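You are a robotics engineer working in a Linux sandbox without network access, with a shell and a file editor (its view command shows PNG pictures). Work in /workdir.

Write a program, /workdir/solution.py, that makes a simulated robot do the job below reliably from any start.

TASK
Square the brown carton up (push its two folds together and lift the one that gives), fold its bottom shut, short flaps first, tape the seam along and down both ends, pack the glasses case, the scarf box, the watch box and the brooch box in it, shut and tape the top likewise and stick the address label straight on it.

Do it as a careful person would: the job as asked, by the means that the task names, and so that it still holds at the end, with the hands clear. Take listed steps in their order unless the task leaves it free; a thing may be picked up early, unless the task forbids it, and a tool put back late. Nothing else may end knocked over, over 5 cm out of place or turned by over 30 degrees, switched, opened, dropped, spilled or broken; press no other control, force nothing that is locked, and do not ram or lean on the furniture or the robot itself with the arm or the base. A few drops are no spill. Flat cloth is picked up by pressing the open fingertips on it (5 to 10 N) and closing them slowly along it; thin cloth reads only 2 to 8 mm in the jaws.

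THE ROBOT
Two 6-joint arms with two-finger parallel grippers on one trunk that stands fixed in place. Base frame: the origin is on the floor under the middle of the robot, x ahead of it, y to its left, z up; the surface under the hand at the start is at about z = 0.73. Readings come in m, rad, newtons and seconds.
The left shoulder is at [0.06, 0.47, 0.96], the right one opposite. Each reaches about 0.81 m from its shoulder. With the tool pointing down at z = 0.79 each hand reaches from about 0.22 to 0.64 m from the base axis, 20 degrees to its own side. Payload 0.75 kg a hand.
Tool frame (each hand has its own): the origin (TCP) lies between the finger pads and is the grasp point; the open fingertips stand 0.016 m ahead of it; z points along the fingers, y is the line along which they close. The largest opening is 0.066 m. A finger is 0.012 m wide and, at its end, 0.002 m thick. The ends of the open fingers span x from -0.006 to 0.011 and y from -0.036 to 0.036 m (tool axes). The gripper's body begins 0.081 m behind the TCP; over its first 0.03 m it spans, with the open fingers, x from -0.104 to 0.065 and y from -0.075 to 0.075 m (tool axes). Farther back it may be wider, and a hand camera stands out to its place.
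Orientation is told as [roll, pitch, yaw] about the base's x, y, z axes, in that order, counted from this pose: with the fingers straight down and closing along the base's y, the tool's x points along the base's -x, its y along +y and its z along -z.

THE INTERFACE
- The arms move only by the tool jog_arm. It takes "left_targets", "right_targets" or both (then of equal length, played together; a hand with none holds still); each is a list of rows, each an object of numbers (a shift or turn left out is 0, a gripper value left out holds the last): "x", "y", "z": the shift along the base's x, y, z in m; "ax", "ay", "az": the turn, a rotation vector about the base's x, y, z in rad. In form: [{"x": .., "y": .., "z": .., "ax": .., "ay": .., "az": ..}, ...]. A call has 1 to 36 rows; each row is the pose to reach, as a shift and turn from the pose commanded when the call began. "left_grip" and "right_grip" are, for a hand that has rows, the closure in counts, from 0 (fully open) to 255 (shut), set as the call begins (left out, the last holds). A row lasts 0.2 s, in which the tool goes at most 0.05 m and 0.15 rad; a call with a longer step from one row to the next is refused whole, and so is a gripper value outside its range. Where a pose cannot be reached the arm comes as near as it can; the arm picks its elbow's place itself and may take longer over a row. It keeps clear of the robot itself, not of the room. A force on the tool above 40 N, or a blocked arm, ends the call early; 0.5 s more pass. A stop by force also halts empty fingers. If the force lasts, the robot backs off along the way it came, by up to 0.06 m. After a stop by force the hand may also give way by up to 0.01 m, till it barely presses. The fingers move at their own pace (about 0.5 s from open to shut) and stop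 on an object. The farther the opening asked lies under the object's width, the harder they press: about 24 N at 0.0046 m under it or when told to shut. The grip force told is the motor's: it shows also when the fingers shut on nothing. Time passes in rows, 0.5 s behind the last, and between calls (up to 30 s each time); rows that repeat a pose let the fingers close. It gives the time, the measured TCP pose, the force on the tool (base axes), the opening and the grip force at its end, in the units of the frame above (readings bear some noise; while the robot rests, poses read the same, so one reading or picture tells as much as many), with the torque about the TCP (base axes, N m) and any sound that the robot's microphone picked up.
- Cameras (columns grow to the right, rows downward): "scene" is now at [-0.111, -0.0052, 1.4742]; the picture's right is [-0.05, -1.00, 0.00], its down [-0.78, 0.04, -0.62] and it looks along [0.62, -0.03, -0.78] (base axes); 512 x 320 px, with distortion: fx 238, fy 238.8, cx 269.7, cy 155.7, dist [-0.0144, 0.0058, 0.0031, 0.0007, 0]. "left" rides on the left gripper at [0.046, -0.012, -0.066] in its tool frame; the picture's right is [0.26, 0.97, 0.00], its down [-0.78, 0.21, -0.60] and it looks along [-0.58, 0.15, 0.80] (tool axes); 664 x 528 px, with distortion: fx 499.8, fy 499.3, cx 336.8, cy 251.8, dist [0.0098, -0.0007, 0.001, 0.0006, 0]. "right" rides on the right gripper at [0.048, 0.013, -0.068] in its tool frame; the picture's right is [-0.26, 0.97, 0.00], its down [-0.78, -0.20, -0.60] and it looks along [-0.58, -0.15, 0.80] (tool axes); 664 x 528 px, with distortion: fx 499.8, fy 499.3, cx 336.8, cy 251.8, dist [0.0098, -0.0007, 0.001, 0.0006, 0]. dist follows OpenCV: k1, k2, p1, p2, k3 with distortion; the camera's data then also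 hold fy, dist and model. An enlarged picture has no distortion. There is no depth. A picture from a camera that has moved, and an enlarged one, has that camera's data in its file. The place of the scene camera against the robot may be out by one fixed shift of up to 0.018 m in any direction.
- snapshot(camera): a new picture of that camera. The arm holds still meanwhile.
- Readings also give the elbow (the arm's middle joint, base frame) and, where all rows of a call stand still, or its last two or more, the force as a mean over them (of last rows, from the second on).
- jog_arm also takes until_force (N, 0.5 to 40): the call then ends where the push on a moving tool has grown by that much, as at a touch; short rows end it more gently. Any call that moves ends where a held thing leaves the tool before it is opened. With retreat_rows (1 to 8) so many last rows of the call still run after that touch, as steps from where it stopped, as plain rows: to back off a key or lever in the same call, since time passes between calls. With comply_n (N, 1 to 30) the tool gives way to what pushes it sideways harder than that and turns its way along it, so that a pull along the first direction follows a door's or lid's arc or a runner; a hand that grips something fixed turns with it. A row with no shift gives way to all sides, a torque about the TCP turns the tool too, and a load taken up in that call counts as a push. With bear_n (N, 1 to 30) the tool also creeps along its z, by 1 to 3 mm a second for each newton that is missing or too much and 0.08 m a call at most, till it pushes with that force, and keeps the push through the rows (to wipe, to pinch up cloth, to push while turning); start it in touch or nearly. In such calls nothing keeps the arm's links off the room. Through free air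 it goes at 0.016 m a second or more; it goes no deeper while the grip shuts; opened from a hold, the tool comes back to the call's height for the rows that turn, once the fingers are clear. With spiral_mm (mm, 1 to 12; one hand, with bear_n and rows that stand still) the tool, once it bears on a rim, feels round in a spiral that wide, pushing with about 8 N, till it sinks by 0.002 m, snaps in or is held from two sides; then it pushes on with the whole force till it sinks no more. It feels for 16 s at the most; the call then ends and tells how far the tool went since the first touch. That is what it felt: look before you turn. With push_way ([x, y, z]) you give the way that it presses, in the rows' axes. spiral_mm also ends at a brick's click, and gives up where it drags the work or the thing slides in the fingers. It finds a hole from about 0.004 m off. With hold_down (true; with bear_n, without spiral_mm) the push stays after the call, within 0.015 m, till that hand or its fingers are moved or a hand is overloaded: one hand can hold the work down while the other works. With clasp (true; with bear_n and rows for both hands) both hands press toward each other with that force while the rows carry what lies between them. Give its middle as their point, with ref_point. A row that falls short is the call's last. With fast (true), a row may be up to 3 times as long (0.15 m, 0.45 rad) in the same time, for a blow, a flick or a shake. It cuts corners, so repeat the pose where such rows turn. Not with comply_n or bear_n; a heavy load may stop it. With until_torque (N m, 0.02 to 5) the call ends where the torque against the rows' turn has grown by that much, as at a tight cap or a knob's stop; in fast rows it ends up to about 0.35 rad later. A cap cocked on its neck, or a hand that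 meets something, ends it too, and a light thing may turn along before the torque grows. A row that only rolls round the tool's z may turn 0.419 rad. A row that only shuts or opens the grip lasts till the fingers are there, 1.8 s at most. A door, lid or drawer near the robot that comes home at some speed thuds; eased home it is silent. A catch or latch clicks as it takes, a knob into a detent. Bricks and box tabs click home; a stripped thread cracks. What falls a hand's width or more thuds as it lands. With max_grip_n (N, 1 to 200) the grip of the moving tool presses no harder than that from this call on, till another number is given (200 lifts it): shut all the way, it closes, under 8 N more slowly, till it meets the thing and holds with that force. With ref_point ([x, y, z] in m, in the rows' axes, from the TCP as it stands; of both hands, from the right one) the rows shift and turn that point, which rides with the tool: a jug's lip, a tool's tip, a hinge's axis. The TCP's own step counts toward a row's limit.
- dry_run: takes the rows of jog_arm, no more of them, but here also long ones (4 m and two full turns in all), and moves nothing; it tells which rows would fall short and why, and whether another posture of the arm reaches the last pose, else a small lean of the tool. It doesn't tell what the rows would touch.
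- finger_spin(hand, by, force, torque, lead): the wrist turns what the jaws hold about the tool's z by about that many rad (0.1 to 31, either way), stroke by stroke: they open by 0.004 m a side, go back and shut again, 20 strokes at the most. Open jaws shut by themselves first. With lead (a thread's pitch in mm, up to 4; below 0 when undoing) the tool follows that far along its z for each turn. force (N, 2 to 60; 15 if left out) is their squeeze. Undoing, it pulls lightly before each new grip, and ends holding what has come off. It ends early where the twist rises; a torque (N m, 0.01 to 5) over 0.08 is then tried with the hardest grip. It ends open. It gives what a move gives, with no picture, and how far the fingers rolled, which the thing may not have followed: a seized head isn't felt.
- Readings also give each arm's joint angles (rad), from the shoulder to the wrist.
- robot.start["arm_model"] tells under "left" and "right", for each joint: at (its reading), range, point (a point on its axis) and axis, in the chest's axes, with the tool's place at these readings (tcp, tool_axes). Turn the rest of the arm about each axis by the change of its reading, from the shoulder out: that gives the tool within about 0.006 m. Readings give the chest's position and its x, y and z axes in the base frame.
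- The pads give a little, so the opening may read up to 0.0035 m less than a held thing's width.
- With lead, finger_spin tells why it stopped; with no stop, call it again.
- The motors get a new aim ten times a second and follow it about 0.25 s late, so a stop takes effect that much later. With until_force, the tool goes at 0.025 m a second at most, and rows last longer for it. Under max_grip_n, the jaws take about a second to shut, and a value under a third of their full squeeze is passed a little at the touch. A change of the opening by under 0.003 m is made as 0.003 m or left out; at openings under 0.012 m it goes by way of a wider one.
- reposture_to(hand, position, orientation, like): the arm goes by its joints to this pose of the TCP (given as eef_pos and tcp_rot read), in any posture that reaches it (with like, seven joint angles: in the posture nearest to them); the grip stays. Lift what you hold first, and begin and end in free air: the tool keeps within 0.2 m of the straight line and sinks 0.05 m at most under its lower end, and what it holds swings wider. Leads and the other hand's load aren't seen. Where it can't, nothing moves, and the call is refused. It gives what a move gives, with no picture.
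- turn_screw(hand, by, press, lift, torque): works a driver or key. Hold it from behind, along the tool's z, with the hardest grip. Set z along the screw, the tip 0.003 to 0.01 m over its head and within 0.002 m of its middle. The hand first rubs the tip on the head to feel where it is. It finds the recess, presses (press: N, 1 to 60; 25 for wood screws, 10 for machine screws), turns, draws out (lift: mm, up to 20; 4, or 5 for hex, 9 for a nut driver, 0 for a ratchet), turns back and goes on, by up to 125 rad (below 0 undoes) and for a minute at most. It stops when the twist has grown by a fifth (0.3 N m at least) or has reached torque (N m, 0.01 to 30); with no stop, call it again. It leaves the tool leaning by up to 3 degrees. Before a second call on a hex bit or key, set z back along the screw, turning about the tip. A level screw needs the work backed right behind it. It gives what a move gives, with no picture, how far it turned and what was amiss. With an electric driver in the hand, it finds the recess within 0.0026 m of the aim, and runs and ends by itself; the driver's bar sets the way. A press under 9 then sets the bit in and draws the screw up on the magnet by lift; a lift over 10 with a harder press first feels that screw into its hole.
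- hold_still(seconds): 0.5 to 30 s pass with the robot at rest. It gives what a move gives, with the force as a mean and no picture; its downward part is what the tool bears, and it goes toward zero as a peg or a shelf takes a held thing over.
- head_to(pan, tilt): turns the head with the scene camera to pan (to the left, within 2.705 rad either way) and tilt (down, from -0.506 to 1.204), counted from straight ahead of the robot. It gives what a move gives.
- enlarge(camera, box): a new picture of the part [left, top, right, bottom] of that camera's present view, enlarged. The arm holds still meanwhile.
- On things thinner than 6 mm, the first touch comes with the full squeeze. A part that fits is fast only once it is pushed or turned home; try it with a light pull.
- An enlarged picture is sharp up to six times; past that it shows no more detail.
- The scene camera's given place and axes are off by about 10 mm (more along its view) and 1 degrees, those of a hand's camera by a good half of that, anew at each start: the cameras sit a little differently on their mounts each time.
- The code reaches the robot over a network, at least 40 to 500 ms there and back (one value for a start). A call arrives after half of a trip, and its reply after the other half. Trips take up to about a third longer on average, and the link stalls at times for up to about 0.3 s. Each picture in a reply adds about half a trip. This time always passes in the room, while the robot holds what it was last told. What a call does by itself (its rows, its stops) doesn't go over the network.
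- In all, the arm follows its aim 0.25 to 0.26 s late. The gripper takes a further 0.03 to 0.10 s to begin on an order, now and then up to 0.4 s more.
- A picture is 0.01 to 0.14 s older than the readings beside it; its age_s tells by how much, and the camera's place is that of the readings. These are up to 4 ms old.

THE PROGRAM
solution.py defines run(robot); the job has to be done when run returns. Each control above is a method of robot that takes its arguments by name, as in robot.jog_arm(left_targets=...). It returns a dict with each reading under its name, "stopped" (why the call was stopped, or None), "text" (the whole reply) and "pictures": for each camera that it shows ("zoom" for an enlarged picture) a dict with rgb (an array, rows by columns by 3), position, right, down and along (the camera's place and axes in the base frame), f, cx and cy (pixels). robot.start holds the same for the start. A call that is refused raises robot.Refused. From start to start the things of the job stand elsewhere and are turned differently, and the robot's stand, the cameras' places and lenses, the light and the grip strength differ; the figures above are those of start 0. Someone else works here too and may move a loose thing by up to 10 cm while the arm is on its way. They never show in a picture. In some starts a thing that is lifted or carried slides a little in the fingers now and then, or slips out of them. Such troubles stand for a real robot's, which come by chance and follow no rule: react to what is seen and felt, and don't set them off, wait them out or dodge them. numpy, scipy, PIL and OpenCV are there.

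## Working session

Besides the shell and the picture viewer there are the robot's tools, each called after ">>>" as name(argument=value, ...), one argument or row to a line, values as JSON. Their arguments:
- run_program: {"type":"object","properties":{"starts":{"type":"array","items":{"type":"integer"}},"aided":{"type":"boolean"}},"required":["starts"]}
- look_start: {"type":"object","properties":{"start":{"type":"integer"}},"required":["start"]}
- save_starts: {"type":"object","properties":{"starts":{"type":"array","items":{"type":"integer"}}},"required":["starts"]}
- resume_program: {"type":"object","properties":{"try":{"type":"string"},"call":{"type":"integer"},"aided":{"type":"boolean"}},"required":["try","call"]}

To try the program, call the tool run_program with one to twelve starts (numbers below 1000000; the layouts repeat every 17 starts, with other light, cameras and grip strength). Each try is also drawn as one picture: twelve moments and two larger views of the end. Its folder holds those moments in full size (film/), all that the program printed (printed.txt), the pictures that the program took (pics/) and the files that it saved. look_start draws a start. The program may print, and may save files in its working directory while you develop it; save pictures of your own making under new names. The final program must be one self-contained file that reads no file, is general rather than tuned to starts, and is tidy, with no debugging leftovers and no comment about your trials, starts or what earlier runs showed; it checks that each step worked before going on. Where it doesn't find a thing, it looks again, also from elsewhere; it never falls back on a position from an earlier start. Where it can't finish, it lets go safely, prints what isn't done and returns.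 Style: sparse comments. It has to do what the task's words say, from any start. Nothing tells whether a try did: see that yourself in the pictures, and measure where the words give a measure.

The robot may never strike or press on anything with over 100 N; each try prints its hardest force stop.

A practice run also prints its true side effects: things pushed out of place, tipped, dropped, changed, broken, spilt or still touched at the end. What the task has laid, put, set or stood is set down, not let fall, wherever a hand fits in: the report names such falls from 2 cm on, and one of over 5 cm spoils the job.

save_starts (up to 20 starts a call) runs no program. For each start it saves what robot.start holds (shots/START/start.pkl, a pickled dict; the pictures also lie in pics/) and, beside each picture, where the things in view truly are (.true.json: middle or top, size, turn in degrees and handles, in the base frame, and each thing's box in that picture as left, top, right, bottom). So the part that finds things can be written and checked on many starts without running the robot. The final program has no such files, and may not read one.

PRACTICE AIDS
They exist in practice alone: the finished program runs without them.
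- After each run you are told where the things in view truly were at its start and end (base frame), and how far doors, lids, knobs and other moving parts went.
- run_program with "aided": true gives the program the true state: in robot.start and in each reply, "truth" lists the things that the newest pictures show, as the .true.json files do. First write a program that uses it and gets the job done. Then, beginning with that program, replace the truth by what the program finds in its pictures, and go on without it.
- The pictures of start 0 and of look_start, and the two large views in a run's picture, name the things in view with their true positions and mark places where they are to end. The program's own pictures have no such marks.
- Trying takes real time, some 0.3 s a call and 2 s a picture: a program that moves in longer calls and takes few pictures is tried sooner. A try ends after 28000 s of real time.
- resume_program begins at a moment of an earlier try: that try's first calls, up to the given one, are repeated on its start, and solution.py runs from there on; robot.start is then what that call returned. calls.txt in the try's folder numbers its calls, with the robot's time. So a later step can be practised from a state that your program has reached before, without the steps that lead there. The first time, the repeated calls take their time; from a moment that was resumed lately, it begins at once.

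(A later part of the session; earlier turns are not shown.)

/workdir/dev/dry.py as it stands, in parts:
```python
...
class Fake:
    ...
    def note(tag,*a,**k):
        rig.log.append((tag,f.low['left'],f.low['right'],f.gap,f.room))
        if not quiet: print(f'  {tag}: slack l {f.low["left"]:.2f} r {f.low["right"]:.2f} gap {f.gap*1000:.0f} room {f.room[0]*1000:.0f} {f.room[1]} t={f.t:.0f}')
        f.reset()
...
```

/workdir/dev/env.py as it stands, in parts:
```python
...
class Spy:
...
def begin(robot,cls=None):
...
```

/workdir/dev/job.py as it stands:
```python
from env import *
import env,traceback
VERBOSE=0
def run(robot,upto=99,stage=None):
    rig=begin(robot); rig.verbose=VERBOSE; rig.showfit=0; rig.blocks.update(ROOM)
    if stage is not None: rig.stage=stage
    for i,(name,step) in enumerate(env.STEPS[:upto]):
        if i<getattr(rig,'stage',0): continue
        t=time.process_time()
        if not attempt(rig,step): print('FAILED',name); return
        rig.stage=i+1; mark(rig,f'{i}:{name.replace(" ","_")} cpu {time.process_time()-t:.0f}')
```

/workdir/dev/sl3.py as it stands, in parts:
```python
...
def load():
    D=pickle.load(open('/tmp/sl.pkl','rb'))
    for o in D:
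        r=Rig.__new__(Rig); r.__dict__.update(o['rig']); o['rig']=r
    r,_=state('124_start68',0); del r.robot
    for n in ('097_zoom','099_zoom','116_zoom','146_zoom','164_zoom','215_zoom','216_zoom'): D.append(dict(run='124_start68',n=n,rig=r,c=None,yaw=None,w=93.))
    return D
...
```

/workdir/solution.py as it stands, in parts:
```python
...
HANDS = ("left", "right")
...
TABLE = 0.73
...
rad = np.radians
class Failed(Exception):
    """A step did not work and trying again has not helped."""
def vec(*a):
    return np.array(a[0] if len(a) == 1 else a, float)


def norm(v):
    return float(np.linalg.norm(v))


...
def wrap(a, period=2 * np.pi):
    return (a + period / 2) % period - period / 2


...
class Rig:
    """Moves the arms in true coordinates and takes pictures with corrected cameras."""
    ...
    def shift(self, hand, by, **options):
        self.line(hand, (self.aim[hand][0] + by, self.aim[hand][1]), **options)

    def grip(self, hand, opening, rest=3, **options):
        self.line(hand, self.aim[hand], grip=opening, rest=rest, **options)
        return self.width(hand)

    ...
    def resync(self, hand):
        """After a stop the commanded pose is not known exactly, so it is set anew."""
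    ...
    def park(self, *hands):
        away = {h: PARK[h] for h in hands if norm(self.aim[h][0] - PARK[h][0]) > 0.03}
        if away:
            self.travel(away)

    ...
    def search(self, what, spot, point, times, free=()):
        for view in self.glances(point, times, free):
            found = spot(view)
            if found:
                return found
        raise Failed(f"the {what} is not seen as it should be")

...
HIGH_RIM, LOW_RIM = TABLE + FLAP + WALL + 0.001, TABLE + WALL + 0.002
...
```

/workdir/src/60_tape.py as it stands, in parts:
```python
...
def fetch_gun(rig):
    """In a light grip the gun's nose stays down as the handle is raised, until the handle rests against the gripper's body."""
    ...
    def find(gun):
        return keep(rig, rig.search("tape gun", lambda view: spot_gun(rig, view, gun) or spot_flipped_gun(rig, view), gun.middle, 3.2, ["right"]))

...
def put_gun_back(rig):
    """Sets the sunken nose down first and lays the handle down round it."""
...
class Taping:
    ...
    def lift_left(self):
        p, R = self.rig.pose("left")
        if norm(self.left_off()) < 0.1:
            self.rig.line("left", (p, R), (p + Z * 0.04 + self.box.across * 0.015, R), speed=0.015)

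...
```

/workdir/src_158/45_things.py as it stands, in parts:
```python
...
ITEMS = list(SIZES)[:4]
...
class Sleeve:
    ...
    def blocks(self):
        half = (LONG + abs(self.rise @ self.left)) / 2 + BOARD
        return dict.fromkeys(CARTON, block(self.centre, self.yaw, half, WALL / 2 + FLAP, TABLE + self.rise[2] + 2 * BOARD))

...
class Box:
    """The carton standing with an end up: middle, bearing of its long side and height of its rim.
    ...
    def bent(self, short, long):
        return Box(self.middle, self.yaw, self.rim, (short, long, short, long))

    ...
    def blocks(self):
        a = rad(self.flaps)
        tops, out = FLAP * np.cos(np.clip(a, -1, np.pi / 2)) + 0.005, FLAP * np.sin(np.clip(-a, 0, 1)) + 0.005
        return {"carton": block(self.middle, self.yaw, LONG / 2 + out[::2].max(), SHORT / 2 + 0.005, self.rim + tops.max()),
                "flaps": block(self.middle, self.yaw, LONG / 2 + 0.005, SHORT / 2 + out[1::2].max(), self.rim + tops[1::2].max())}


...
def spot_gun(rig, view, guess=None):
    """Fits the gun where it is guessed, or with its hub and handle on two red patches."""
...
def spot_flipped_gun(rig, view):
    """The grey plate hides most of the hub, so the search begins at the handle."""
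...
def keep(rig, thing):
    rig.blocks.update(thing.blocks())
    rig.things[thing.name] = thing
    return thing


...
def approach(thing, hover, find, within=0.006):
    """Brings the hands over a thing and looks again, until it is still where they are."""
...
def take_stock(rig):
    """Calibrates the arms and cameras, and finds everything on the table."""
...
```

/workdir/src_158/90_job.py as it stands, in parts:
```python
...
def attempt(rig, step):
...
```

```bash
cd /workdir && sed -n 520,545p solution.py; sed -n 1254,1286p solution.py; sed -n 1755,1804p solution.py; sed -n 2450,2488p solution.py; ls src; cat dev/stub.py; cat dev/step.py | head -60; cat dev/lib.py | head -60; grep -n "rig.home\|self.home" src/*.py; diff -r src src_158 && echo srcsame; sed -n '/^STEPS/,$p' src/$(ls src | grep py$ | tail -1)
```

```text
            self.park(*free)
            yield self.zoom(point, times * 0.8)
            yield self.zoom(point, 1.8)
        for hand in free:
            view = self.peer(hand, point, [point + vec(dx, SIDE[hand] * dy, up) for dx, dy, up in
                                           ((0, 0.15, 0.33), (-0.1, 0.25, 0.3), (-0.15, 0, 0.3))])
            self.park(hand)
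            if view:
                yield view

    def search(self, what, spot, point, times, free=()):
        for view in self.glances(point, times, free):
            found = spot(view)
            if found:
                return found
        raise Failed(f"the {what} is not seen as it should be")

    def peer(self, hand, target, places):
        """A picture of a point from the first of these camera places that the hand can take."""
        for place in places:
            poses = [(place - R @ self.mount[hand][0], R) for R in (facing(target - place, heading(a) + 0.01 * Z) @ self.mount[hand][1].T
                                                                    for a in np.linspace(0, 2 * np.pi, 24, endpoint=False))]
            poses.sort(key=lambda pose: abs(inverse(hand, *pose)[5]) * 0.05 - min(slack(hand, pose), 0.25))
            for pose in poses[:12]:
                if slack(hand, pose) > 0.05 and gap_to_blocks(*balls(hand, inverse(hand, *pose)), list(self.blocks.values()))[0] > 0.02:
                    self.go(hand, pose)
def take_stock(rig):
    """Calibrates the arms and cameras, and finds everything on the table."""
    views, spots = [], None
    for shift in (0, 0.12):
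        views += survey(rig, shift)
        spots = calibrate(rig, views)
        if spots is not None:
            break
    else:
        raise Failed("the cameras do not agree on what they see")
    rig.table_tint = {name: table_tint([v for v in views if v.name == name]) for name in rig.askew}
    view = rig.zoom(vec(0.45, -0.02, TABLE), 1.7)
    rig.contrast = card_contrast(rig, view)
    rig.edge = table_edge(rig, view)
    sleeve = find_sleeve(rig, vec(0.43, -0.22, TABLE), (FLAT, SQUARE), HANDS)
    things = [rig.search(name, lambda v: spot_item(rig, v, name), vec(0.45 if name in ITEMS else 0.68, 0.13, TABLE), 2.8, HANDS)
              for name in SIZES]
    logo = block(sleeve.middle - sleeve.left * SHORT, sleeve.yaw, 0.075, 0.03, TABLE + 0.0135)
    level(rig, views + [view], spots, [logo] + [t.block() for t in things])
    things = [keep(rig, t) for t in things] + [find_sleeve(rig, sleeve.centre, (FLAT, SQUARE), HANDS), find_gun(rig, free=HANDS)]
    feeder = rig.blocks["feeder"]
    known = [p for t in things for p in t.parts()] + things[-1].parts(GUN_STRIP) + [slab(feeder, feeder[2], 0.125, 0.125, TABLE, feeder[5])]
    rig.blocks.update(spot_clutter(rig, view, known))
    rig.blocks["back"] = block((rig.edge + 1.68, 0), 0, 1, 3, 2)
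    del rig.blocks["unseen"]


# Handling the carton

HOLD = -0.05
MOST_LAG = 0.072  # an arm much farther behind its command counts as blocked
HIGH_RIM, LOW_RIM = TABLE + FLAP + WALL + 0.001, TABLE + WALL + 0.002

    closing.hold()


# Taping

GUN_GRIP, GUN_TAIL, GUN_MIDDLE = vec((-0.2, 0.037, -0.0115), (-0.24, 0.037, 0), (-0.12, 0.05, 0))
GUN_WEIGHT, GUN_IN_HAND = 3.0, (ry(rad(-42)) @ DOWN @ rz(np.pi)).T @ rx(rad(-8.5))
GUN_EDGE = np.linspace((-0.17, 0.0465, 0.019), (-0.226, 0.0485, 0.019), 100)
GUN_BALLS = vec((0, 0, 0, 0.03), (-0.05, 0.02, 0, 0.03), (-0.106, 0.061, 0, 0.06), (-0.2, 0.037, 0, 0.022), (-0.28, 0.037, 0, 0.022))
UPRIGHT, STEEP = 86, 75
END, TOP, DEPTH = LONG / 2 + BOARD + ROLLER, BOARD + ROLLER, 0.058
BESIDE = -0.005, 0.06, BOARD + 0.004


def hold_gun(rig, origin, axes):
    rig.gun = origin, axes
    rig.load["right"] = [np.c_[origin + GUN_BALLS[:, :3] @ axes.T, GUN_BALLS[:, 3]]]
    rig.weight["right"] = GUN_WEIGHT, origin + axes @ GUN_MIDDLE


def slipped(hold, droop=0.0, aside=0.0, rock=0.0):
    """The gun's origin and axes in the hand after it has turned about the grip and slid."""
    origin, axes = hold
    turned = axes @ turn(vec(0, droop, rock))
    return origin + axes @ (GUN_GRIP + Z * aside) - turned @ GUN_GRIP, turned


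def spot_rock(view, pose):
    """The handle rocks between the jaws. The hand's own camera sees its edge, and so by how much the nose is up."""
    steps = cv2.Sobel(cv2.GaussianBlur(np.sqrt(view.rgb.astype(np.float32)), (0, 0), 1.5), cv2.CV_32F, 1, 0)
    rocks, sides = [a.ravel() for a in np.meshgrid(rad(np.arange(-10, 12, 0.25)), np.arange(-0.006, 0.006, 0.0001))]
    edges = (GUN_EDGE - GUN_GRIP) @ rz(-rocks) + sides[:, None, None] * Y
    worth = view.sample(pose[0] + edges @ (pose[1] @ GUN_IN_HAND).T, np.minimum(np.linalg.norm(steps, axis=2), 4)).mean(1)
    return rocks[worth > worth.max() - 0.1].mean() if worth.max() > 2 else None


def gun_arc(gun, grip, angles, skew):
    """The hand on the gun's handle while this is raised about the nose, and then lifted off."""
    nose = gun.at(X * 0.005) * (1, 1, 0) + Z * TABLE
    points = [nose + turn(heading(gun.yaw + np.pi / 2) * rad(a)) @ (gun.at(grip) - nose) for a in angles]
    return [(p, rz(gun.yaw + rad(skew) + np.pi) @ DOWN) for p in points + [points[-1] + Z * 0.04]]


def gun_way(gun):
    """Where the wrist cannot roll far enough, the jaws close askew and turn the gun."""
    for skews in ((0, -4, 4, -8, 8), (-11, 11, -14, 14)):
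        way = roomiest("right", [gun_arc(gun, GUN_GRIP, (0, 7, 15, 25, 35, 45), skew) for skew in skews], 0.12)
        if min(slack("right", pose) for pose in way) > -0.02:
            break
    return way
def stick_label(rig):
    def press(along, up, force=0.0):
        point = place.middle + box.along * along + Z * (place.height + up)
        return pressing("right", tip_at(point, facing(-Z, box.along)), -Z * force, point)

    def lay(back, up):
        return label_pinch(place, skew, back, up)

    label, box = find_item(rig, LABEL, rig.things[LABEL].middle, HANDS), find_box(rig, rig.things["carton"], free=HANDS)
    skew = max(rad(np.arange(-25, 6, 5)), key=lambda s: min(slack("left", label_pinch(at, s, *off)) for at in (label, label_place(box))
                                                            for off in ((0, 0), (0.05, 0), (0, 0.1))))
    peel_label(rig, skew)
    box = find_box(rig, box)
    place = label_place(box)
    rig.line("left", lay(-0.028, 0.075), speed=0.01)
    rig.settle("left", within=0.001)
    rig.line("left", lay(-0.026, 0.062), lay(-0.016, 0.045), lay(-0.005, 0.025), lay(0, 0.008), speed=0.005, rest=1)
    rig.go("right", press(0.04, 0.04), grip=0.045)
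    rig.settle("right")
    rig.line("right", press(0.04, 0), press(0.04, 0, 6), speed=0.008, rest=3)
    rig.line("left", lay(0, 0.012), grip=0.008, rest=3)
    rig.load["left"] = ()
    rig.line("left", lay(0.03, 0.012), speed=0.005, rest=1)
    rig.line("left", lay(0.05, 0.06), speed=0.02)
    rig.park("left")
    for along in (0.02, 0, -0.02, -0.04):
        rig.line("right", press(along + 0.02, 0.008), press(along, 0.008), press(along, 0), press(along, 0, 6), speed=0.01, rest=2)
    rig.line("right", press(-0.04, 0), press(-0.04, 0.06), speed=0.02)
    rig.park("right")
    place = label_place(find_box(rig, box))
    view = rig.zoom(place.middle + Z * place.height, 5)
    seen, (alike, _), _ = fit_item(view, item_evidence(rig, view, LABEL), place)
    if alike < 0.8 or abs(seen.yaw - place.yaw) > rad(5):
        raise Failed("the label does not lie flat and straight on the carton")


# The job. Each step begins by looking, so that it can be done again after a hitch.


10_geometry.py
20_rig.py
30_calibration.py
40_seeing.py
45_things.py
50_carton.py
60_tape.py
70_pack.py
80_label.py
90_job.py
import sys,contextlib,traceback
sys.path.insert(0,'/workdir/dev')
def run(robot):
    with open('log.txt','w',buffering=1) as f, contextlib.redirect_stdout(f):
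        try:
            import step
            step.run(robot)
        except Exception: print('CRASH',traceback.format_exc()[-900:])
    L=open('log.txt').read().splitlines()
    print(*[l[:250] for l in ([l for l in L if l.startswith('MARK')][-1:]+[l for l in L if l.startswith(('FAILED','CRASH','label '))])],sep='\n')
import job,env
def run(robot):
    job.run(robot,upto=7)
import numpy as np, time, pickle
from scipy.spatial.transform import Rotation as Ro
np.set_printoptions(precision=4,suppress=True,linewidth=160)
R0=np.diag([-1.,1,-1])
A=lambda *a: np.array(a[0] if len(a)==1 else a,float)
def unit(v): v=A(v); return v/np.linalg.norm(v)
def rx(a): return Ro.from_rotvec([a,0,0]).as_matrix()
def ry(a): return Ro.from_rotvec([0,a,0]).as_matrix()
def rz(a): return Ro.from_rotvec([0,0,a]).as_matrix()
def rv(v): return Ro.from_rotvec(v).as_matrix()
def logr(R): return Ro.from_matrix(R).as_rotvec()
def rpy(r): return Ro.from_euler('xyz',r).as_matrix()@R0
def torpy(R): return Ro.from_matrix(R@R0.T).as_euler('xyz')
D=np.radians
def frame(z,y=None,x=None):
    z=unit(z)
    if y is not None:
        y=A(y); y=unit(y-z*(y@z)); x=np.cross(y,z)
    else:
        x=A(x); x=unit(x-z*(x@z)); y=np.cross(z,x)
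    return np.c_[x,y,z]
SH={'left':A(0.06,0.47,0.96),'right':A(0.06,-0.47,0.96)}
SG={'left':-1,'right':1}
LO=A(-3.054,-1.815,0.035,-3.054,-1.832,-3.054);HI=A(3.054,1.2217,3.106,3.054,2.199,3.054)
def fk(h,q):
    s=SG[h]; R=rz(s*q[0])@ry(q[1]); e=SH[h]+R@A(0.0595,0,0.3); R=R@ry(q[2]); w=e+R@A(0,0,0.3)
    R=R@rz(s*q[3])@ry(q[4])@rz(s*q[5]); return w+0.2*R[:,2],R,e,w
def ik(h,p,R,flip=False):
    s=SG[h]; w=A(p)-0.2*R[:,2]-SH[h]; a=np.arctan2(w[1],w[0]); r=np.hypot(w[0],w[1]); d=np.hypot(r,w[2])
    L1=np.hypot(.0595,.3); o=np.arctan2(.0595,.3); c=(d*d-L1*L1-.09)/(2*L1*.3)
    if abs(c)>1: return None
    b=np.arccos(c); t=np.arctan2(r,w[2])-np.arctan2(.3*np.sin(b),L1+.3*np.cos(b))
    q1=t-o; q2=b+o
    M=(rz(a)@ry(q1+q2)).T@R
    q4=np.arccos(np.clip(M[2,2],-1,1)); q3=np.arctan2(M[1,2],M[0,2]); q5=np.arctan2(M[2,1],-M[2,0])
    if flip:
        q4=-q4; q3=(q3+2*np.pi)%(2*np.pi)-np.pi; q5=(q5+2*np.pi)%(2*np.pi)-np.pi
    return A(s*a,q1,q2,s*q3,q4,s*q5)
def ok(h,p,R,flip=False,m=0.03):
    q=ik(h,p,R,flip); return q is not None and bool(np.all(q>LO+m) and np.all(q<HI-m))
CAM={'left':(A(0.046,-0.012,-0.066),unit([-0.58,0.15,0.80])),'right':(A(0.048,0.013,-0.068),unit([-0.58,-0.15,0.80]))}
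def proj(p,P):
    d=np.atleast_2d(A(P))-p['position']; z=d@p['along']; x=d@p['right']/z; y=d@p['down']/z
    if 'dist' in p:
        k1,k2,p1,p2,k3=p['dist']; r=x*x+y*y; g=1+k1*r+k2*r*r+k3*r**3
        x,y=x*g+2*p1*x*y+p2*(r+2*x*x),y*g+p1*(r+2*y*y)+2*p2*x*y
    o=np.c_[p['cx']+p['f']*x,p['cy']+p.get('fy',p['f'])*y]
    return o[0] if np.ndim(P)==1 else o
class Bot:
    def __init__(s,robot):
        s.r=robot; s.last=robot.start; s.cmd={}; s.truth={}; s.n=0
        s.take(robot.start); s.n=0
        for h in SH: s.cmd[h]=s.pose(h)
        s.t0=time.time(); s.mem={}
        import os,glob
        if s.last['time']>0:
            me=A(s.last['time'],*s.last['left_eef_pos'],*s.last['right_eef_pos']); c=[]
            for f in glob.glob('/workdir/state/*.pkl'):
                k=A([float(x) for x in os.path.basename(f)[:-4].split('_')]); d=np.abs(k-me)
                if d[1:].max()<0.006 and -0.5<me[0]-k[0]<20: c.append((d[1:].max()*1000+d[0],f))
src/20_rig.py:65:        self.rise, self.edge, self.contrast, self.rips, self.gun, self.home = np.zeros(3), 0.2, 0.05, 0, None, None
src/60_tape.py:79:    up, down = homeward(gun, rig.home)
src/60_tape.py:90:        view = rig.zoom(rig.home.middle, 3.2)
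src/60_tape.py:91:        if likeness(view, evidence(rig, view, ["red", "tape"], ["table"]), rig.home.parts(GUN_ROLL))[0] > 0.2:
src/60_tape.py:96:    keep(rig, rig.home)
src/60_tape.py:102:        p, R = gun_way(gun)[0] if handy(gun) or not rig.home else homeward(gun, rig.home)[0][0]
src/60_tape.py:120:        rig.home = rig.home or next(filter(handy, (Gun(gun.middle - X * back, gun.yaw) for back in np.arange(0, 0.12, 0.025))), gun)
src/60_tape.py:134:    way = gun_way(keep(rig, rig.home))[::-1]
src/60_tape.py:429:    rig.home = None
srcsame
STEPS = [("find the things", take_stock),
         ("square the carton up", square_up),
         ("stand it on its top", stand),
         ("fold the bottom's short flaps", lambda rig: fold_short_flaps(rig, False)),
         ("turn it for taping", swing_bottom),
         ("shut and tape the bottom", lambda rig: seal(rig, False)),
         ("turn it upright", turn_up),
         ("spread the top's long flaps", splay_long_flaps),
         ("pack the four things", pack),
         ("turn it for taping", swing_top),
         ("fold the top's short flaps", lambda rig: fold_short_flaps(rig, True)),
         ("shut and tape the top", lambda rig: seal(rig, True)),
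         ("stick the label on", stick_label)]


def make_safe(rig):
    """Lays the tape gun back, lets go of the rest and parks the hands."""
    for _ in range(3):
        if rig.gun and holding(rig, "right"):
            with contextlib.suppress(Failed):
                rig.resync("right")
                rig.shift("right", Z * (0.05 if rig.aim["right"][0][2] < 1.15 else -0.05), speed=0.015)
            with contextlib.suppress(Failed):
                put_gun_back(rig)
    rig.gun = None
    for hand in HANDS[::-1]:
        with contextlib.suppress(Failed):
            rig.withdraw(hand)


def attempt(rig, step):
    for _ in range(3):
        try:
            step(rig)
            return True
        except (Failed, rig.robot.Refused) as trouble:
            print("Trouble:", trouble)
            print([f"{f.name}:{f.lineno}" for f in __import__("traceback").extract_tb(trouble.__traceback__)[1:]])  #dev
            rig.note("trouble")
            make_safe(rig)
    return False


def run(robot):
    rig = Rig(robot)
    for n, (_, step) in enumerate(STEPS):
        if not attempt(rig, step):
            print("Not done:", "; ".join(name for name, _ in STEPS[n:]))
            return
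    print("The carton is packed, taped and labelled.")
```

```bash
cd /workdir && cat dev/job.py; cat dev/env.py | head -90; grep -n "^def wrap" -A3 src/10_geometry.py; sed -n 98,143p src/60_tape.py; sed -n 422,431p src/60_tape.py; sed -n '/^def seal/,/^def turn_up/p' src/90_job.py; grep -n "^def find_gun" -A3 src/45_things.py
```

```text
from env import *
import env,traceback
VERBOSE=0
def run(robot,upto=99,stage=None):
    rig=begin(robot); rig.verbose=VERBOSE; rig.showfit=0; rig.blocks.update(ROOM)
    if stage is not None: rig.stage=stage
    for i,(name,step) in enumerate(env.STEPS[:upto]):
        if i<getattr(rig,'stage',0): continue
        t=time.process_time()
        if not attempt(rig,step): print('FAILED',name); return
        rig.stage=i+1; mark(rig,f'{i}:{name.replace(" ","_")} cpu {time.process_time()-t:.0f}')
"""dev harness: loads src/*.py into this namespace and adds state saving and truth"""
import glob,os,pickle,time,sys
for _f in sorted(glob.glob('/workdir/src/*.py')): exec(compile(open(_f).read(),_f,'exec'))
np.set_printoptions(precision=3,suppress=True,linewidth=170)
deg=np.degrees
class Spy:
    def __init__(s,robot):
        s._r=robot; s.start=robot.start; s.Refused=robot.Refused; s.n=0; s.truth={}; s.fresh={}; s.last=robot.start; s.log=[]; s._take(robot.start)
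    def _take(s,r):
        if 'left_eef_pos' in r: s.last=r
        for t in r.get('truth') or []: s.truth[t['name']]=t
        if r.get('truth') and r.get('pictures'): s.fresh={t['name']:t for t in r['truth']}
    def __getattr__(s,k):
        f=getattr(s._r,k)
        def g(**kw):
            s.n+=1
            try: r=f(**kw)
            except s.Refused as e: print(f'   [{s.n}] REFUSED {k}',str(e)[:200]); raise
            s._take(r)
            extra=[l for l in r['text'].split('\n') if l and not l.startswith(('time','left_','right_','chest','head','left joints','right joints','stops so far','hardest'))]
            if extra and k not in('snapshot','enlarge','head_to'): print(f'   [{s.n}]>>',' | '.join(extra).replace('the force on the tool changed by as much as was asked; the commanded pose now lies on the row\'s line, as far along as the tool got','touch')[:200])
            if r.get('stopped') and 'left_force' in r: print('     F',r['left_force'],r['right_force'],'qL',r['left_joint angles'],'qR',r['right_joint angles'])
            return r
        return g
def _key(r): return vec(r['time'],*r['left_eef_pos'],*r['right_eef_pos'])
def mark(rig,name):
    spy=rig.robot; rig.now=spy.hold_still(seconds=0.5)
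    d={k:v for k,v in rig.__dict__.items() if k!='robot'}
    pickle.dump((d,spy.n,spy.truth),open('/workdir/state/%s.pkl'%'_'.join(map(str,_key(rig.now))),'wb')); print(f'MARK {name} call {spy.n} t={rig.now["time"]}')
def begin(robot,cls=None):
    spy=Spy(robot); cls=cls or Rig
    if robot.start['time']==0: return cls(spy)
    me=_key(robot.start); c=[]
    for f in glob.glob('/workdir/state/*.pkl'):
        d=abs(vec([float(x) for x in os.path.basename(f)[:-4].split('_')])-me)
        if d[1:].max()<0.02 and d[0]<30: c.append((round(d[1:].max()*1000+d[0],1),-os.path.getmtime(f),f))
    d,spy.n,t=pickle.load(open(min(c)[2],'rb')); spy.truth={**t,**spy.truth}; print('resumed, mismatch',min(c)[0])
    rig=cls.__new__(cls); rig.__dict__.update(d); rig.robot=spy; rig.now=robot.start
    rig.rips=getattr(rig,'rips',0); rig.contrast=getattr(rig,'contrast',0.046); rig.home=getattr(rig,'home',None)
    if 'drift' not in d:
        rig.drift={h:np.zeros(6) for h in HANDS}; rig.trim={h:np.zeros(6) for h in HANDS}; rig.weight={h:(0.,np.zeros(3)) for h in HANDS}
    return rig
def say(rig,tag='',hs=HANDS):
    for h in hs:
        p,R=rig.pose(h)
        print(f"[{rig.robot.n}] {tag} {h[0]} p={p} e={((p-rig.aim[h][0])*1000).round()} er={deg(rotvec(R@rig.aim[h][1].T)).round()} F={vec(rig.now[h+'_force']).round()} w={rig.width(h)}".replace(". "," ").replace(".]","]").replace("  "," "))
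def cframe(rig):
    """carton centre and axes (to left wall, to back wall, to top) from the newest truth"""
    T={k.replace('brown carton','').strip():v for k,v in rig.robot.fresh.items() if k.startswith('brown carton')}
    M={'':(0,-.0867,0),'back wall':(0,.0867,0),'left wall':(.1218,0,0),'right wall':(-.1218,0,0)}
    a=[];w=[]
    for k,v in M.items():
        if k in T: a.append(v); w.append(T[k]['centre'])
    for s,m in (('front',(0,-.0867,.051)),('back',(0,.0867,.051)),('left',(.1218,0,.047)),('right',(-.1218,0,.047))):
        for e,g in (('top',1),('bottom',-1)):
            k=f'{s} {e} flap'
            if k in T: a.append((m[0],m[1],m[2]*g)); w.append(T[k]['pivot'])
    if len(a)<3: return np.zeros(3),np.eye(3)
    a=vec(a);w=vec(w); R=Rotation.align_vectors(w-w.mean(0),a-a.mean(0))[0].as_matrix()
    return w.mean(0)-R@a.mean(0),R
def cshow(rig,tag=''):
    c,R=cframe(rig); o=[]; F=rig.robot.fresh
    for n in ('left wall','left bottom','right bottom','front bottom','back bottom','left top','right top','front top','back top'):
        t=F.get('brown carton '+n+('' if 'wall' in n else ' flap'))
        if n=='left wall' and not t: t=F.get('brown carton right wall')
        o.append('%.0f'%t['now'] if t else '?')
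    print(f'{tag}:',f'c={c} long={R[:,0].round(2)} up={R[:,2].round(2)}' if o[0]=='?' or abs(float(o[0])-90)<15 else '',f'wall {o[0]} B',*o[1:5],'T',*o[5:]); return c,R
def _note(rig,tag,times=2.2):
    rig.zoom(vec(0.42,-0.17,0.87),times)
    if tag in('touch','lifted','in','dragged'): print(tag,end=' ')
    else: cshow(rig,tag)
    if getattr(rig,'verbose',1): say(rig,'')
    if tag in('touch','lifted','in','out','dragged'):
        h=[h for h in HANDS if norm(rig.aim[h][0]-PARK[h][0])>.05]; say(rig,'',h)
        near=[t for n,t in rig.robot.fresh.items() if n in ITEMS and h and norm(vec(t['centre'])-rig.pose(h[0])[0])<.1]
        if tag in('lifted','in'): print('     ',*[f"{t['name'][:5]} {t['centre']} {t['yaw']} tilt {t['tilt']}" for t in near])
Rig.note=_note
def now(rig,n):
    t=rig.robot.fresh.get('brown carton '+n) or rig.robot.truth.get('brown carton '+n); return t['now']
def gshow(tp,tag=''):
    rig,box=tp.rig,tp.box
    rig.zoom(box.at(0,0,0.03),2.0)
    g=rig.robot.fresh.get('red tape gun')
    o,G=rig.gun; p,R=rig.pose('right'); B=np.c_[box.along,box.across,Z]; t=''
    if g:
        d=vec(g['centre'])-g['handles'][0]; M=R@slipped(rig.gun,rock=tp.rock)[1]
        def res(x):
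            A=M@turn(x); return np.r_[(A@vec(.0934,.017,0)-d)/.0004,(deg(np.arccos(A[2,2]))-g['tilt'])/.3,wrap(bearing(A[:,0])-rad(g['yaw']))*norm(A[:2,0])/.003,x[0]/.2]
        x=least_squares(res,np.zeros(3)).x; A=M@turn(x)
        ro=vec(g['handles'][0])+A@vec(.234,-.032,0); c,C=cframe(rig)
35:def wrap(a, period=2 * np.pi):
36-    return (a + period / 2) % period - period / 2
37-
38-

def fetch_gun(rig):
    """In a light grip the gun's nose stays down as the handle is raised, until the handle rests against the gripper's body."""
    def hover(gun):
        p, R = gun_way(gun)[0] if handy(gun) or not rig.home else homeward(gun, rig.home)[0][0]
        rig.go("right", (p + Z * 0.09, R), grip=0.055)

    def find(gun):
        return keep(rig, rig.search("tape gun", lambda view: spot_gun(rig, view, gun) or spot_flipped_gun(rig, view), gun.middle, 3.2, ["right"]))

    def take(way):
        grasp_handle(rig, way[0])
        rig.weight["right"] = GUN_WEIGHT / 2, np.zeros(3)
        rig.line("right", *way[1:-1], (way[-2][0] + Z * 0.008, way[-2][1]), speed=0.012)
        rig.grip("right", 0, rest=6, max_grip_n=200)
        hold_gun(rig, *slipped((GUN_IN_HAND @ -GUN_GRIP, GUN_IN_HAND), aside=0.009))
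        rig.line("right", way[-1], speed=0.02)
        if not holding(rig, "right"):
            raise Failed("the tape gun has left the hand")

    for _ in range(5):
        gun = approach(rig.things["tape gun"], hover, find)
        rig.home = rig.home or next(filter(handy, (Gun(gun.middle - X * back, gun.yaw) for back in np.arange(0, 0.12, 0.025))), gun)
        try:
            if handy(gun):
                return take(gun_way(gun))
            bring_gun_home(rig, gun)
        except Failed as trouble:
            print("Taking the tape gun again:", trouble)
            rig.gun = None
            rig.withdraw("right")
    raise Failed("the tape gun cannot be taken")


def put_gun_back(rig):
    """Sets the sunken nose down first and lays the handle down round it."""
    way = gun_way(keep(rig, rig.home))[::-1]
    rig.go("right", way[0], pace=0.6)
    rig.line("right", way[1], speed=0.01)
    rig.weight["right"] = 0.0, np.zeros(3)
    rig.line("right", *way[2:], speed=0.01, rest=1, max_grip_n=12)
    rig.grip("right", 0.05, max_grip_n=200)
    rig.load["right"], rig.gun = (), None
    rig.shift("right", Z * 0.08, speed=0.02)


        put_gun_back(rig)
        far, top, near = inspect(far)
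        if all([*far, *top, *near]):
            break
    if not all([*far[:2], *top, *near[:2]]):
        raise Failed("the tape does not cover the seam and both ends")
    taping.lift_left()
    rig.home = None
def seal(rig, packed):
    box = rig.things["carton"].near_yaw(0)
    held = box.flaps.min() > 80 and seam_taped(rig, find_box(rig, box, free=HANDS)).sum() > 3
    if not packed and np.ptp(box.flaps[1::2]) > 40 and find_box(rig, box, [box.flaps.argmin()], HANDS).flaps.min() < 14:
        swing_bottom(rig)
    if not held:
        fold_long_flaps(rig, packed)
    tape_seam(rig, not held)
    rig.park(*HANDS)
    rig.note("taped", 3)


def turn_up(rig):
391:def find_gun(rig, point=vec(0.45, -0.55, TABLE), free=()):
392-    return keep(rig, rig.search("tape gun", lambda view: spot_gun(rig, view), point, 3.2, free))
393-
394-
```

```bash
cd /workdir && python - <<'E'
def sub(f,a,b):
    s=open(f).read(); assert s.count(a)==1,(f,a); open(f,'w').write(s.replace(a,b))
sub('src/45_things.py','''lambda view: spot_gun(rig, view), point, 3.2, free))
''','''lambda view: spot_gun(rig, view), point, 3.2, free))


def find_gun_again(rig, gun):
    return keep(rig, rig.search("tape gun", lambda view: spot_gun(rig, view, gun) or spot_flipped_gun(rig, view), gun.middle, 3.2, ["right"]))
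''')
sub('src/60_tape.py','''    def find(gun):
        return keep(rig, rig.search("tape gun", lambda view: spot_gun(rig, view, gun) or spot_flipped_gun(rig, view), gun.middle, 3.2, ["right"]))

''','')
sub('src/60_tape.py','''approach(rig.things["tape gun"], hover, find)''','''approach(rig.things["tape gun"], hover, lambda guess: find_gun_again(rig, guess))''')
sub('src/60_tape.py','''    rig.load["right"], rig.gun = (), None
    rig.shift("right", Z * 0.08, speed=0.02)
''','''    rig.load["right"], rig.gun = (), None
    rig.shift("right", Z * 0.08, speed=0.02)


def check_gun(rig):
    """The gun may slide in the light grip that lays it down, so its home is kept in mind until it is seen there."""
    gun = find_gun_again(rig, rig.home)
    print("gun off", (gun.middle - rig.home.middle).round(3), round(np.degrees(wrap(gun.yaw - rig.home.yaw))))  #dev
    if not gun.flipped and norm(gun.middle - rig.home.middle) < 0.035 and abs(wrap(gun.yaw - rig.home.yaw)) < rad(20):
        rig.home = None


def return_gun(rig):
    if rig.home:
        fetch_gun(rig)
        put_gun_back(rig)
        rig.park("right")
        check_gun(rig)
    if rig.home:
        raise Failed("the tape gun does not lie where it was taken from")
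''')
sub('src/60_tape.py','''    taping.lift_left()
    rig.home = None
''','''    taping.lift_left()
''')
sub('src/90_job.py','''    rig.note("taped", 3)
''','''    with contextlib.suppress(Failed):
        check_gun(rig)
    rig.note("taped", 3)
''')
sub('src/90_job.py','''("stick the label on", stick_label)]''','''("stick the label on", stick_label),
         ("put the tape gun in its place", return_gun)]''')
sub('src/60_tape.py','''def return_gun(rig):
    if rig.home:
''','''def return_gun(rig):
    if rig.home:
        print("Laying the tape gun down again: it is not seen in its place")
''')
E
python build.py /tmp/new.py && diff /tmp/new.py dev/solution_158.py
cat > dev/step.py <<'E'
from env import *
def run(robot):
    if robot.start['time']==0:
        rig=begin(robot); rig.verbose=0; rig.showfit=0
        take_stock(rig)
        pickle.dump({k:v for k,v in rig.__dict__.items() if k!='robot'},open('/workdir/dev/rig175.pkl','wb')); print('MARK stock',rig.things['tape gun'].middle)
        return
    spy=Spy(robot); rig=Rig.__new__(Rig); rig.__dict__.update(pickle.load(open('/workdir/dev/rig175.pkl','rb'))); rig.robot=spy; rig.now=robot.start
    rig.home=rig.things['tape gun']
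    for n in ITEMS: rig.things.pop(n); rig.blocks.pop(n)
    for h in HANDS: rig.resync(h)
    rig.grip('right',0.05,max_grip_n=200); rig.shift('right',Z*0.08,speed=0.02); rig.shift('left',Z*0.08,speed=0.02)
    keep(rig,Box(vec(0.422,-0.165,TABLE),rad(-23),LOW_RIM).bent(90,90))
    rig.park(*HANDS)
    check_gun(rig)
    print('MARK',attempt(rig,return_gun))
E
cp dev/stub.py solution.py
```

```text
2599 lines
1231,1234d1230
< def find_gun_again(rig, gun):
<     return keep(rig, rig.search("tape gun", lambda view: spot_gun(rig, view, gun) or spot_flipped_gun(rig, view), gun.middle, 3.2, ["right"]))
< 
< 
1860a1857,1859
>     def find(gun):
>         return keep(rig, rig.search("tape gun", lambda view: spot_gun(rig, view, gun) or spot_flipped_gun(rig, view), gun.middle, 3.2, ["right"]))
> 
1872c1871
<         gun = approach(rig.things["tape gun"], hover, lambda guess: find_gun_again(rig, guess))
---
>         gun = approach(rig.things["tape gun"], hover, find)
1897,1914d1895
< def check_gun(rig):
<     """The gun may slide in the light grip that lays it down, so its home is kept in mind until it is seen there."""
<     gun = find_gun_again(rig, rig.home)
<     if not gun.flipped and norm(gun.middle - rig.home.middle) < 0.035 and abs(wrap(gun.yaw - rig.home.yaw)) < rad(20):
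<         rig.home = None
< 
< 
< def return_gun(rig):
<     if rig.home:
<         print("Laying the tape gun down again: it is not seen in its place")
<         fetch_gun(rig)
<         put_gun_back(rig)
<         rig.park("right")
<         check_gun(rig)
<     if rig.home:
<         raise Failed("the tape gun does not lie where it was taken from")
< 
< 
2180a2162
>     rig.home = None
2535,2536d2516
<     with contextlib.suppress(Failed):
<         check_gun(rig)
2563,2564c2543
<          ("stick the label on", stick_label),
<          ("put the tape gun in its place", return_gun)]
---
>          ("stick the label on", stick_label)]
```

>>> run_program(
  starts=[175],
)

```text
start 175: the program ran to its end; ended at 107 s after 46 calls; force stops 0; side effects: none; picture: runs/160_start175/film.png
truly, at the start (base frame, m): brown carton middle [0.487, -0.145, 0.732], turned -90.0 degrees; glasses case middle [0.453, 0.105, 0.748], turned -89.0 degrees; brown carton inside top [0.442, -0.145, 0.818], turned -90.0 degrees; scarf box middle [0.537, 0.105, 0.745], turned -92.0 degrees; watch box middle [0.367, 0.055, 0.75], turned -88.0 degrees; brooch box middle [0.369, 0.221, 0.744], turned -39.0 degrees; address label middle [0.65, 0.115, 0.805], turned -90.0 degrees; brown carton left bottom flap middle [0.397, -0.11, 0.739], turned to 0.0 degrees (shut 90.0, open 0.0); brown carton front bottom flap middle [0.393, -0.145, 0.732], turned to 0.0 degrees (shut 90.0, open 0.0); brown carton left wall middle [0.487, -0.11, 0.739], turned to 2.0 degrees (shut 90.0, open 0.0); brown carton back bottom flap middle [0.393, -0.315, 0.742], turned to 0.0 degrees (shut 90.0, open 0.0); brown carton back wall middle [0.487, -0.315, 0.742], turned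 to 178.0 degrees (shut 90.0, open 0.0); brown carton left top flap middle [0.577, -0.11, 0.739], turned to 0.0 degrees (shut 90.0, open 0.0); brown carton front top flap middle [0.581, -0.145, 0.732], turned to 0.0 degrees (shut 90.0, open 0.0); phone bridge middle [0.567, 0.295, 0.747], turned -90.0 degrees; brown carton back top flap middle [0.581, -0.315, 0.742], turned to 0.0 degrees (shut 90.0, open 0.0)
truly, at the end (base frame, m): brown carton middle [0.487, -0.145, 0.732], turned -90.0 degrees; glasses case middle [0.453, 0.105, 0.748], turned -89.0 degrees; brown carton inside top [0.442, -0.145, 0.818], turned -90.0 degrees; scarf box middle [0.537, 0.105, 0.745], turned -92.0 degrees; watch box middle [0.367, 0.055, 0.75], turned -88.0 degrees; brooch box middle [0.369, 0.221, 0.744], turned -39.0 degrees; address label middle [0.65, 0.115, 0.805], turned -90.0 degrees; battery pack middle [0.392, 0.49, 0.753], turned -86.0 degrees; purple turntable middle [0.382, 0.655, 0.739], turned -90.0 degrees; red tape gun middle [0.501, -0.566, 0.759], turned 10.0 degrees; side rail middle [0.567, 0.512, 0.747], turned -90.0 degrees; side rail middle [0.567, 0.462, 0.747], turned -90.0 degrees; light bar middle [0.567, 0.411, 0.752], turned 0.0 degrees; bar rest middle [0.567, 0.4, 0.736], turned -90.0 degrees; light bar middle [0.567, 0.359, 0.752], turned 0.0 degrees; brown carton right bottom flap middle [0.397, -0.35, 0.735], turned to -0.0 degrees (shut 90.0, open 0.0)
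truly, parts that move: brown carton left bottom flap turns from 90 (shut) to 0 (open) degrees: 0 at the start, 0 to 0 on the way, 0 at the end; brown carton front bottom flap turns from 90 (shut) to 0 (open) degrees: 0 at the start, 0 to 0 on the way, 0 at the end; brown carton left wall turns from 90 (shut) to 0 (open) degrees: 2 at the start, 2 to 2 on the way, 2 at the end; brown carton back bottom flap turns from 90 (shut) to 0 (open) degrees: 0 at the start, 0 to 0 on the way, 0 at the end; brown carton back wall turns from 90 (shut) to 0 (open) degrees: 178 at the start, 178 to 178 on the way, 178 at the end; brown carton left top flap turns from 90 (shut) to 0 (open) degrees: 0 at the start, 0 to 0 on the way, 0 at the end; brown carton front top flap turns from 90 (shut) to 0 (open) degrees: 0 at the start, 0 to 0 on the way, 0 at the end; brown carton back top flap turns from 90 (shut) to 0 (open) degrees: 0 at the start, 0 to 0 on the way, 0 at the end
MARK stock [ 0.481 -0.575  0.759]
```

>>> resume_program(
  try="158_start175",
  call=633,
)

```text
start 175: the program ran to its end; ended at 1675 s after 79 calls; force stops 4, the hardest at 40 N; side effects: none; picture: runs/161_start175/film.png
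truly, at the start (base frame, m): brown carton middle [0.487, -0.145, 0.732], turned -90.0 degrees; glasses case middle [0.453, 0.105, 0.748], turned -89.0 degrees; brown carton inside top [0.442, -0.145, 0.818], turned -90.0 degrees; scarf box middle [0.537, 0.105, 0.745], turned -92.0 degrees; watch box middle [0.367, 0.055, 0.75], turned -88.0 degrees; brooch box middle [0.369, 0.221, 0.744], turned -39.0 degrees; address label middle [0.65, 0.115, 0.805], turned -90.0 degrees; brown carton left bottom flap middle [0.397, -0.11, 0.739], turned to 0.0 degrees (shut 90.0, open 0.0); brown carton front bottom flap middle [0.393, -0.145, 0.732], turned to 0.0 degrees (shut 90.0, open 0.0); brown carton left wall middle [0.487, -0.11, 0.739], turned to 2.0 degrees (shut 90.0, open 0.0); brown carton back bottom flap middle [0.393, -0.315, 0.742], turned to 0.0 degrees (shut 90.0, open 0.0); brown carton back wall middle [0.487, -0.315, 0.742], turned to 178.0 degrees (shut 90.0, open 0.0); brown carton left top flap middle [0.577, -0.11, 0.739], turned to 0.0 degrees (shut 90.0, open 0.0); brown carton front top flap middle [0.581, -0.145, 0.732], turned to 0.0 degrees (shut 90.0, open 0.0); phone bridge middle [0.567, 0.295, 0.747], turned -90.0 degrees; brown carton back top flap middle [0.581, -0.315, 0.742], turned to 0.0 degrees (shut 90.0, open 0.0)
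truly, at the end (base frame, m): brown carton middle [0.391, -0.247, 0.782], turned 157.0 degrees; address label middle [0.65, 0.115, 0.805], turned -90.0 degrees; red tape gun middle [0.403, -0.721, 0.779], turned 54.0 degrees; battery pack middle [0.392, 0.49, 0.753], turned -86.0 degrees; purple turntable middle [0.382, 0.655, 0.739], turned -90.0 degrees; side rail middle [0.567, 0.512, 0.747], turned -90.0 degrees; side rail middle [0.567, 0.462, 0.747], turned -90.0 degrees; light bar middle [0.567, 0.411, 0.752], turned 0.0 degrees; bar rest middle [0.567, 0.4, 0.736], turned -90.0 degrees; light bar middle [0.567, 0.359, 0.752], turned 0.0 degrees; phone bridge middle [0.567, 0.295, 0.747], turned -90.0 degrees; orange t-shirt middle [0.59, -0.809, 0.76], its own corners (two of the hem, then the upper outer ends) [[0.604, -0.843, 0.737], [0.607, -0.816, 0.731], [0.675, -0.751, 0.731], [0.489, -0.837, 0.731]], the middle of its top edge [0.572, -0.765, 0.732], 21% lying open
truly, parts that move: brown carton left bottom flap turns from 90 (shut) to 0 (open) degrees: 0 at the start, 0 to 0 on the way, 0 at the end; brown carton front bottom flap turns from 90 (shut) to 0 (open) degrees: 0 at the start, 0 to 90 on the way, 90 at the end; brown carton left wall turns from 90 (shut) to 0 (open) degrees: 2 at the start, 2 to 88 on the way, 88 at the end; brown carton back bottom flap turns from 90 (shut) to 0 (open) degrees: 0 at the start, 0 to 0 on the way, 0 at the end; brown carton back wall turns from 90 (shut) to 0 (open) degrees: 178 at the start, 92 to 178 on the way, 92 at the end; brown carton left top flap turns from 90 (shut) to 0 (open) degrees: 0 at the start, 0 to 90 on the way, 90 at the end; brown carton front top flap turns from 90 (shut) to 0 (open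) degrees: 0 at the start, 0 to 90.1 on the way, 90.1 at the end; brown carton back top flap turns from 90 (shut) to 0 (open) degrees: 0 at the start, 0 to 90.3 on the way, 90.3 at the end
MARK False
```

```bash
cd /workdir && cp dev/solution_158.py solution.py; cat $(ls -dt runs/*_start175 | head -1)/log.txt | tail -30
```

```text
flipped [ 0.396 -0.752  0.953] [0.811 0.534 0.303 0.989]
flipped [ 0.397 -0.753  0.939] [0.81  0.542 0.271 0.989]
flipped [ 0.395 -0.751  0.956] [0.805 0.531 0.311 0.989]
   [47] miss tape gun #4 [0.311 0.989]
   [50] miss tape gun #5 [0. 0.]
Trouble: the tape gun is not seen as it should be
['return_gun:152', 'fetch_gun:116', 'approach:415', '<lambda>:116', 'find_gun_again:396', '_s:115', 'search:320']
trouble: c=[0. 0. 0.] long=[1. 0. 0.] up=[0. 0. 1.] wall ? B ? ? ? ? T ? ? ? ?
Laying the tape gun down again: it is not seen in its place
flipped [ 0.417 -0.754  1.225] [0.778 0.555 0.304 0.989]
flipped [ 0.417 -0.754  1.219] [0.781 0.542 0.297 0.989]
flipped [ 0.417 -0.754  1.225] [0.78  0.543 0.302 0.989]
   [62] miss tape gun #1 [0.302 0.989]
flipped [ 0.418 -0.758  1.189] [0.786 0.641 0.237 0.983]
flipped [ 0.418 -0.755  1.216] [0.766 0.625 0.273 0.983]
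flipped [ 0.417 -0.757  1.194] [0.777 0.637 0.247 0.983]
   [63] miss tape gun #2 [0.247 0.983]
flipped [ 0.393 -0.752  0.957] [0.805 0.554 0.33  0.993]
flipped [ 0.394 -0.752  0.953] [0.806 0.558 0.318 0.993]
flipped [ 0.394 -0.752  0.952] [0.802 0.551 0.329 0.993]
   [66] miss tape gun #3 [0.329 0.993]
flipped [ 0.396 -0.752  0.953] [0.807 0.532 0.302 0.985]
flipped [ 0.397 -0.753  0.929] [0.811 0.542 0.261 0.985]
flipped [ 0.396 -0.752  0.956] [0.804 0.531 0.302 0.985]
   [67] miss tape gun #4 [0.302 0.985]
   [70] miss tape gun #5 [0. 0.]
Trouble: the tape gun is not seen as it should be
['return_gun:152', 'fetch_gun:116', 'approach:415', '<lambda>:116', 'find_gun_again:396', '_s:115', 'search:320']
trouble: c=[0. 0. 0.] long=[1. 0. 0.] up=[0. 0. 1.] wall ? B ? ? ? ? T ? ? ? ?
MARK False
```

```bash
cd /workdir && grep -v "^flipped" runs/161_start175/log.txt | cut -c1-330 | head -40; head -40 runs/161_start175/calls.txt | tr '\n' ';'; ls runs/161_start175/pics | grep png | tr '\n' ' '
```

```text
gun off [0.106 0.016 0.   ] 1
Laying the tape gun down again: it is not seen in its place
   [19]>> stopped in row 5 (right hand): the force on the tool passed its limit at 40 N (the readings are from after the stop); the commanded pose is now the measured one
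     F [0.3, 0.5, 0.8] [-5.9, 1.3, -4.2] qL [-0.115, -0.318, 0.0, 2.026, 0.019, 1.414, -0.112] qR [-0.182, 0.976, 0.0, 0.651, 0.005, 1.651, 2.812]
Trouble: stopped in row 5 (right hand): the force on the tool passed its limit at 40 N (the readings are from after the stop); the commanded pose is now the measured one
['return_gun:153', 'put_gun_back:132', 'go:246', 'travel:213', 'take_routes:242', 'follow:138']
trouble: c=[0. 0. 0.] long=[1. 0. 0.] up=[0. 0. 1.] wall ? B ? ? ? ? T ? ? ? ?
   [23]>> stopped in row 4 (right hand): the force on the tool passed its limit at 40 N (the readings are from after the stop); the commanded pose is now the measured one
     F [0.7, -0.7, -0.3] [-3.1, 1.0, -3.6] qL [-0.115, -0.318, 0.0, 2.026, 0.019, 1.414, -0.112] qR [-0.192, 0.977, 0.0, 0.627, 0.007, 1.737, 2.805]
   [26]>> stopped in row 4 (right hand): the force on the tool passed its limit at 40 N (the readings are from after the stop); the commanded pose is now the measured one
     F [0.3, 0.4, -0.1] [-3.7, 0.5, -4.4] qL [-0.115, -0.318, 0.0, 2.026, 0.019, 1.414, -0.112] qR [-0.202, 0.97, 0.0, 0.648, 0.01, 1.78, 2.801]
   [29]>> stopped in row 4 (right hand): the force on the tool passed its limit at 40 N (the readings are from after the stop); the commanded pose is now the measured one
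     F [-0.3, 0.3, -0.4] [-5.7, 1.8, -5.2] qL [-0.113, -0.318, 0.0, 2.026, 0.019, 1.412, -0.112] qR [-0.208, 0.956, 0.0, 0.648, 0.01, 1.824, 2.796]
   [32]>> stopped in row 4 (right hand): the held thing left the tool; the commanded pose is now the measured one
     F [0.8, -0.9, 0.5] [-7.4, 2.6, -3.5] qL [-0.113, -0.318, 0.0, 2.026, 0.019, 1.412, -0.112] qR [-0.208, 0.984, 0.0, 0.501, 0.009, 1.969, 2.806]
Laying the tape gun down again: it is not seen in its place
   [42] miss tape gun #1 [0.308 0.989]
   [43] miss tape gun #2 [0.27  0.985]
   [46] miss tape gun #3 [0.327 0.993]
   [47] miss tape gun #4 [0.311 0.989]
   [50] miss tape gun #5 [0. 0.]
Trouble: the tape gun is not seen as it should be
['return_gun:152', 'fetch_gun:116', 'approach:415', '<lambda>:116', 'find_gun_again:396', '_s:115', 'search:320']
trouble: c=[0. 0. 0.] long=[1. 0. 0.] up=[0. 0. 1.] wall ? B ? ? ? ? T ? ? ? ?
Laying the tape gun down again: it is not seen in its place
   [62] miss tape gun #1 [0.302 0.989]
   [63] miss tape gun #2 [0.247 0.983]
   [66] miss tape gun #3 [0.329 0.993]
   [67] miss tape gun #4 [0.302 0.985]
   [70] miss tape gun #5 [0. 0.]
Trouble: the tape gun is not seen as it should be
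['return_gun:152', 'fetch_gun:116', 'approach:415', '<lambda>:116', 'find_gun_again:396', '_s:115', 'search:320']
trouble: c=[0. 0. 0.] long=[1. 0. 0.] up=[0. 0. 1.] wall ? B ? ? ? ? T ? ? ? ?
MARK False
1 1.5 s head_to;2 2.7 s reposture_to;3 3.9 s reposture_to;4 8.0 s jog_arm;5 8.5 s snapshot;6 9.3 s enlarge;7 10.1 s enlarge;8 13.2 s jog_arm;9 13.7 s snapshot;10 19.2 s jog_arm;11 21.7 s jog_arm;12 22.2 s snapshot;13 25.3 s jog_arm;14 25.8 s snapshot;15 28.5 s jog_arm;16 29.0 s snapshot;17 34.5 s jog_arm;18 39.8 s jog_arm;19 41.2 s jog_arm;20 41.7 s snapshot;21 47.0 s jog_arm;22 47.6 s snapshot;23 52.6 s jog_arm;24 56.7 s jog_arm;25 57.2 s snapshot;26 60.7 s jog_arm;27 61.2 s snapshot;28 65.9 s jog_arm;29 66.5 s snapshot;30 71.0 s jog_arm;31 71.5 s snapshot;32 75.6 s jog_arm;33 76.1 s snapshot;34 79.6 s jog_arm;35 80.1 s snapshot;36 85.8 s jog_arm;37 89.6 s jog_arm;38 99.1 s enlarge;39 99.9 s enlarge;40 100.9 s enlarge;704_zoom.png 707_zoom.png 716_zoom.png 739_zoom.png 740_zoom.png 743_zoom.png 744_zoom.png 746_right.png 748_zoom.png 759_zoom.png 760_zoom.png 763_zoom.png 764_zoom.png 766_right.png 769_zoom.png 
```

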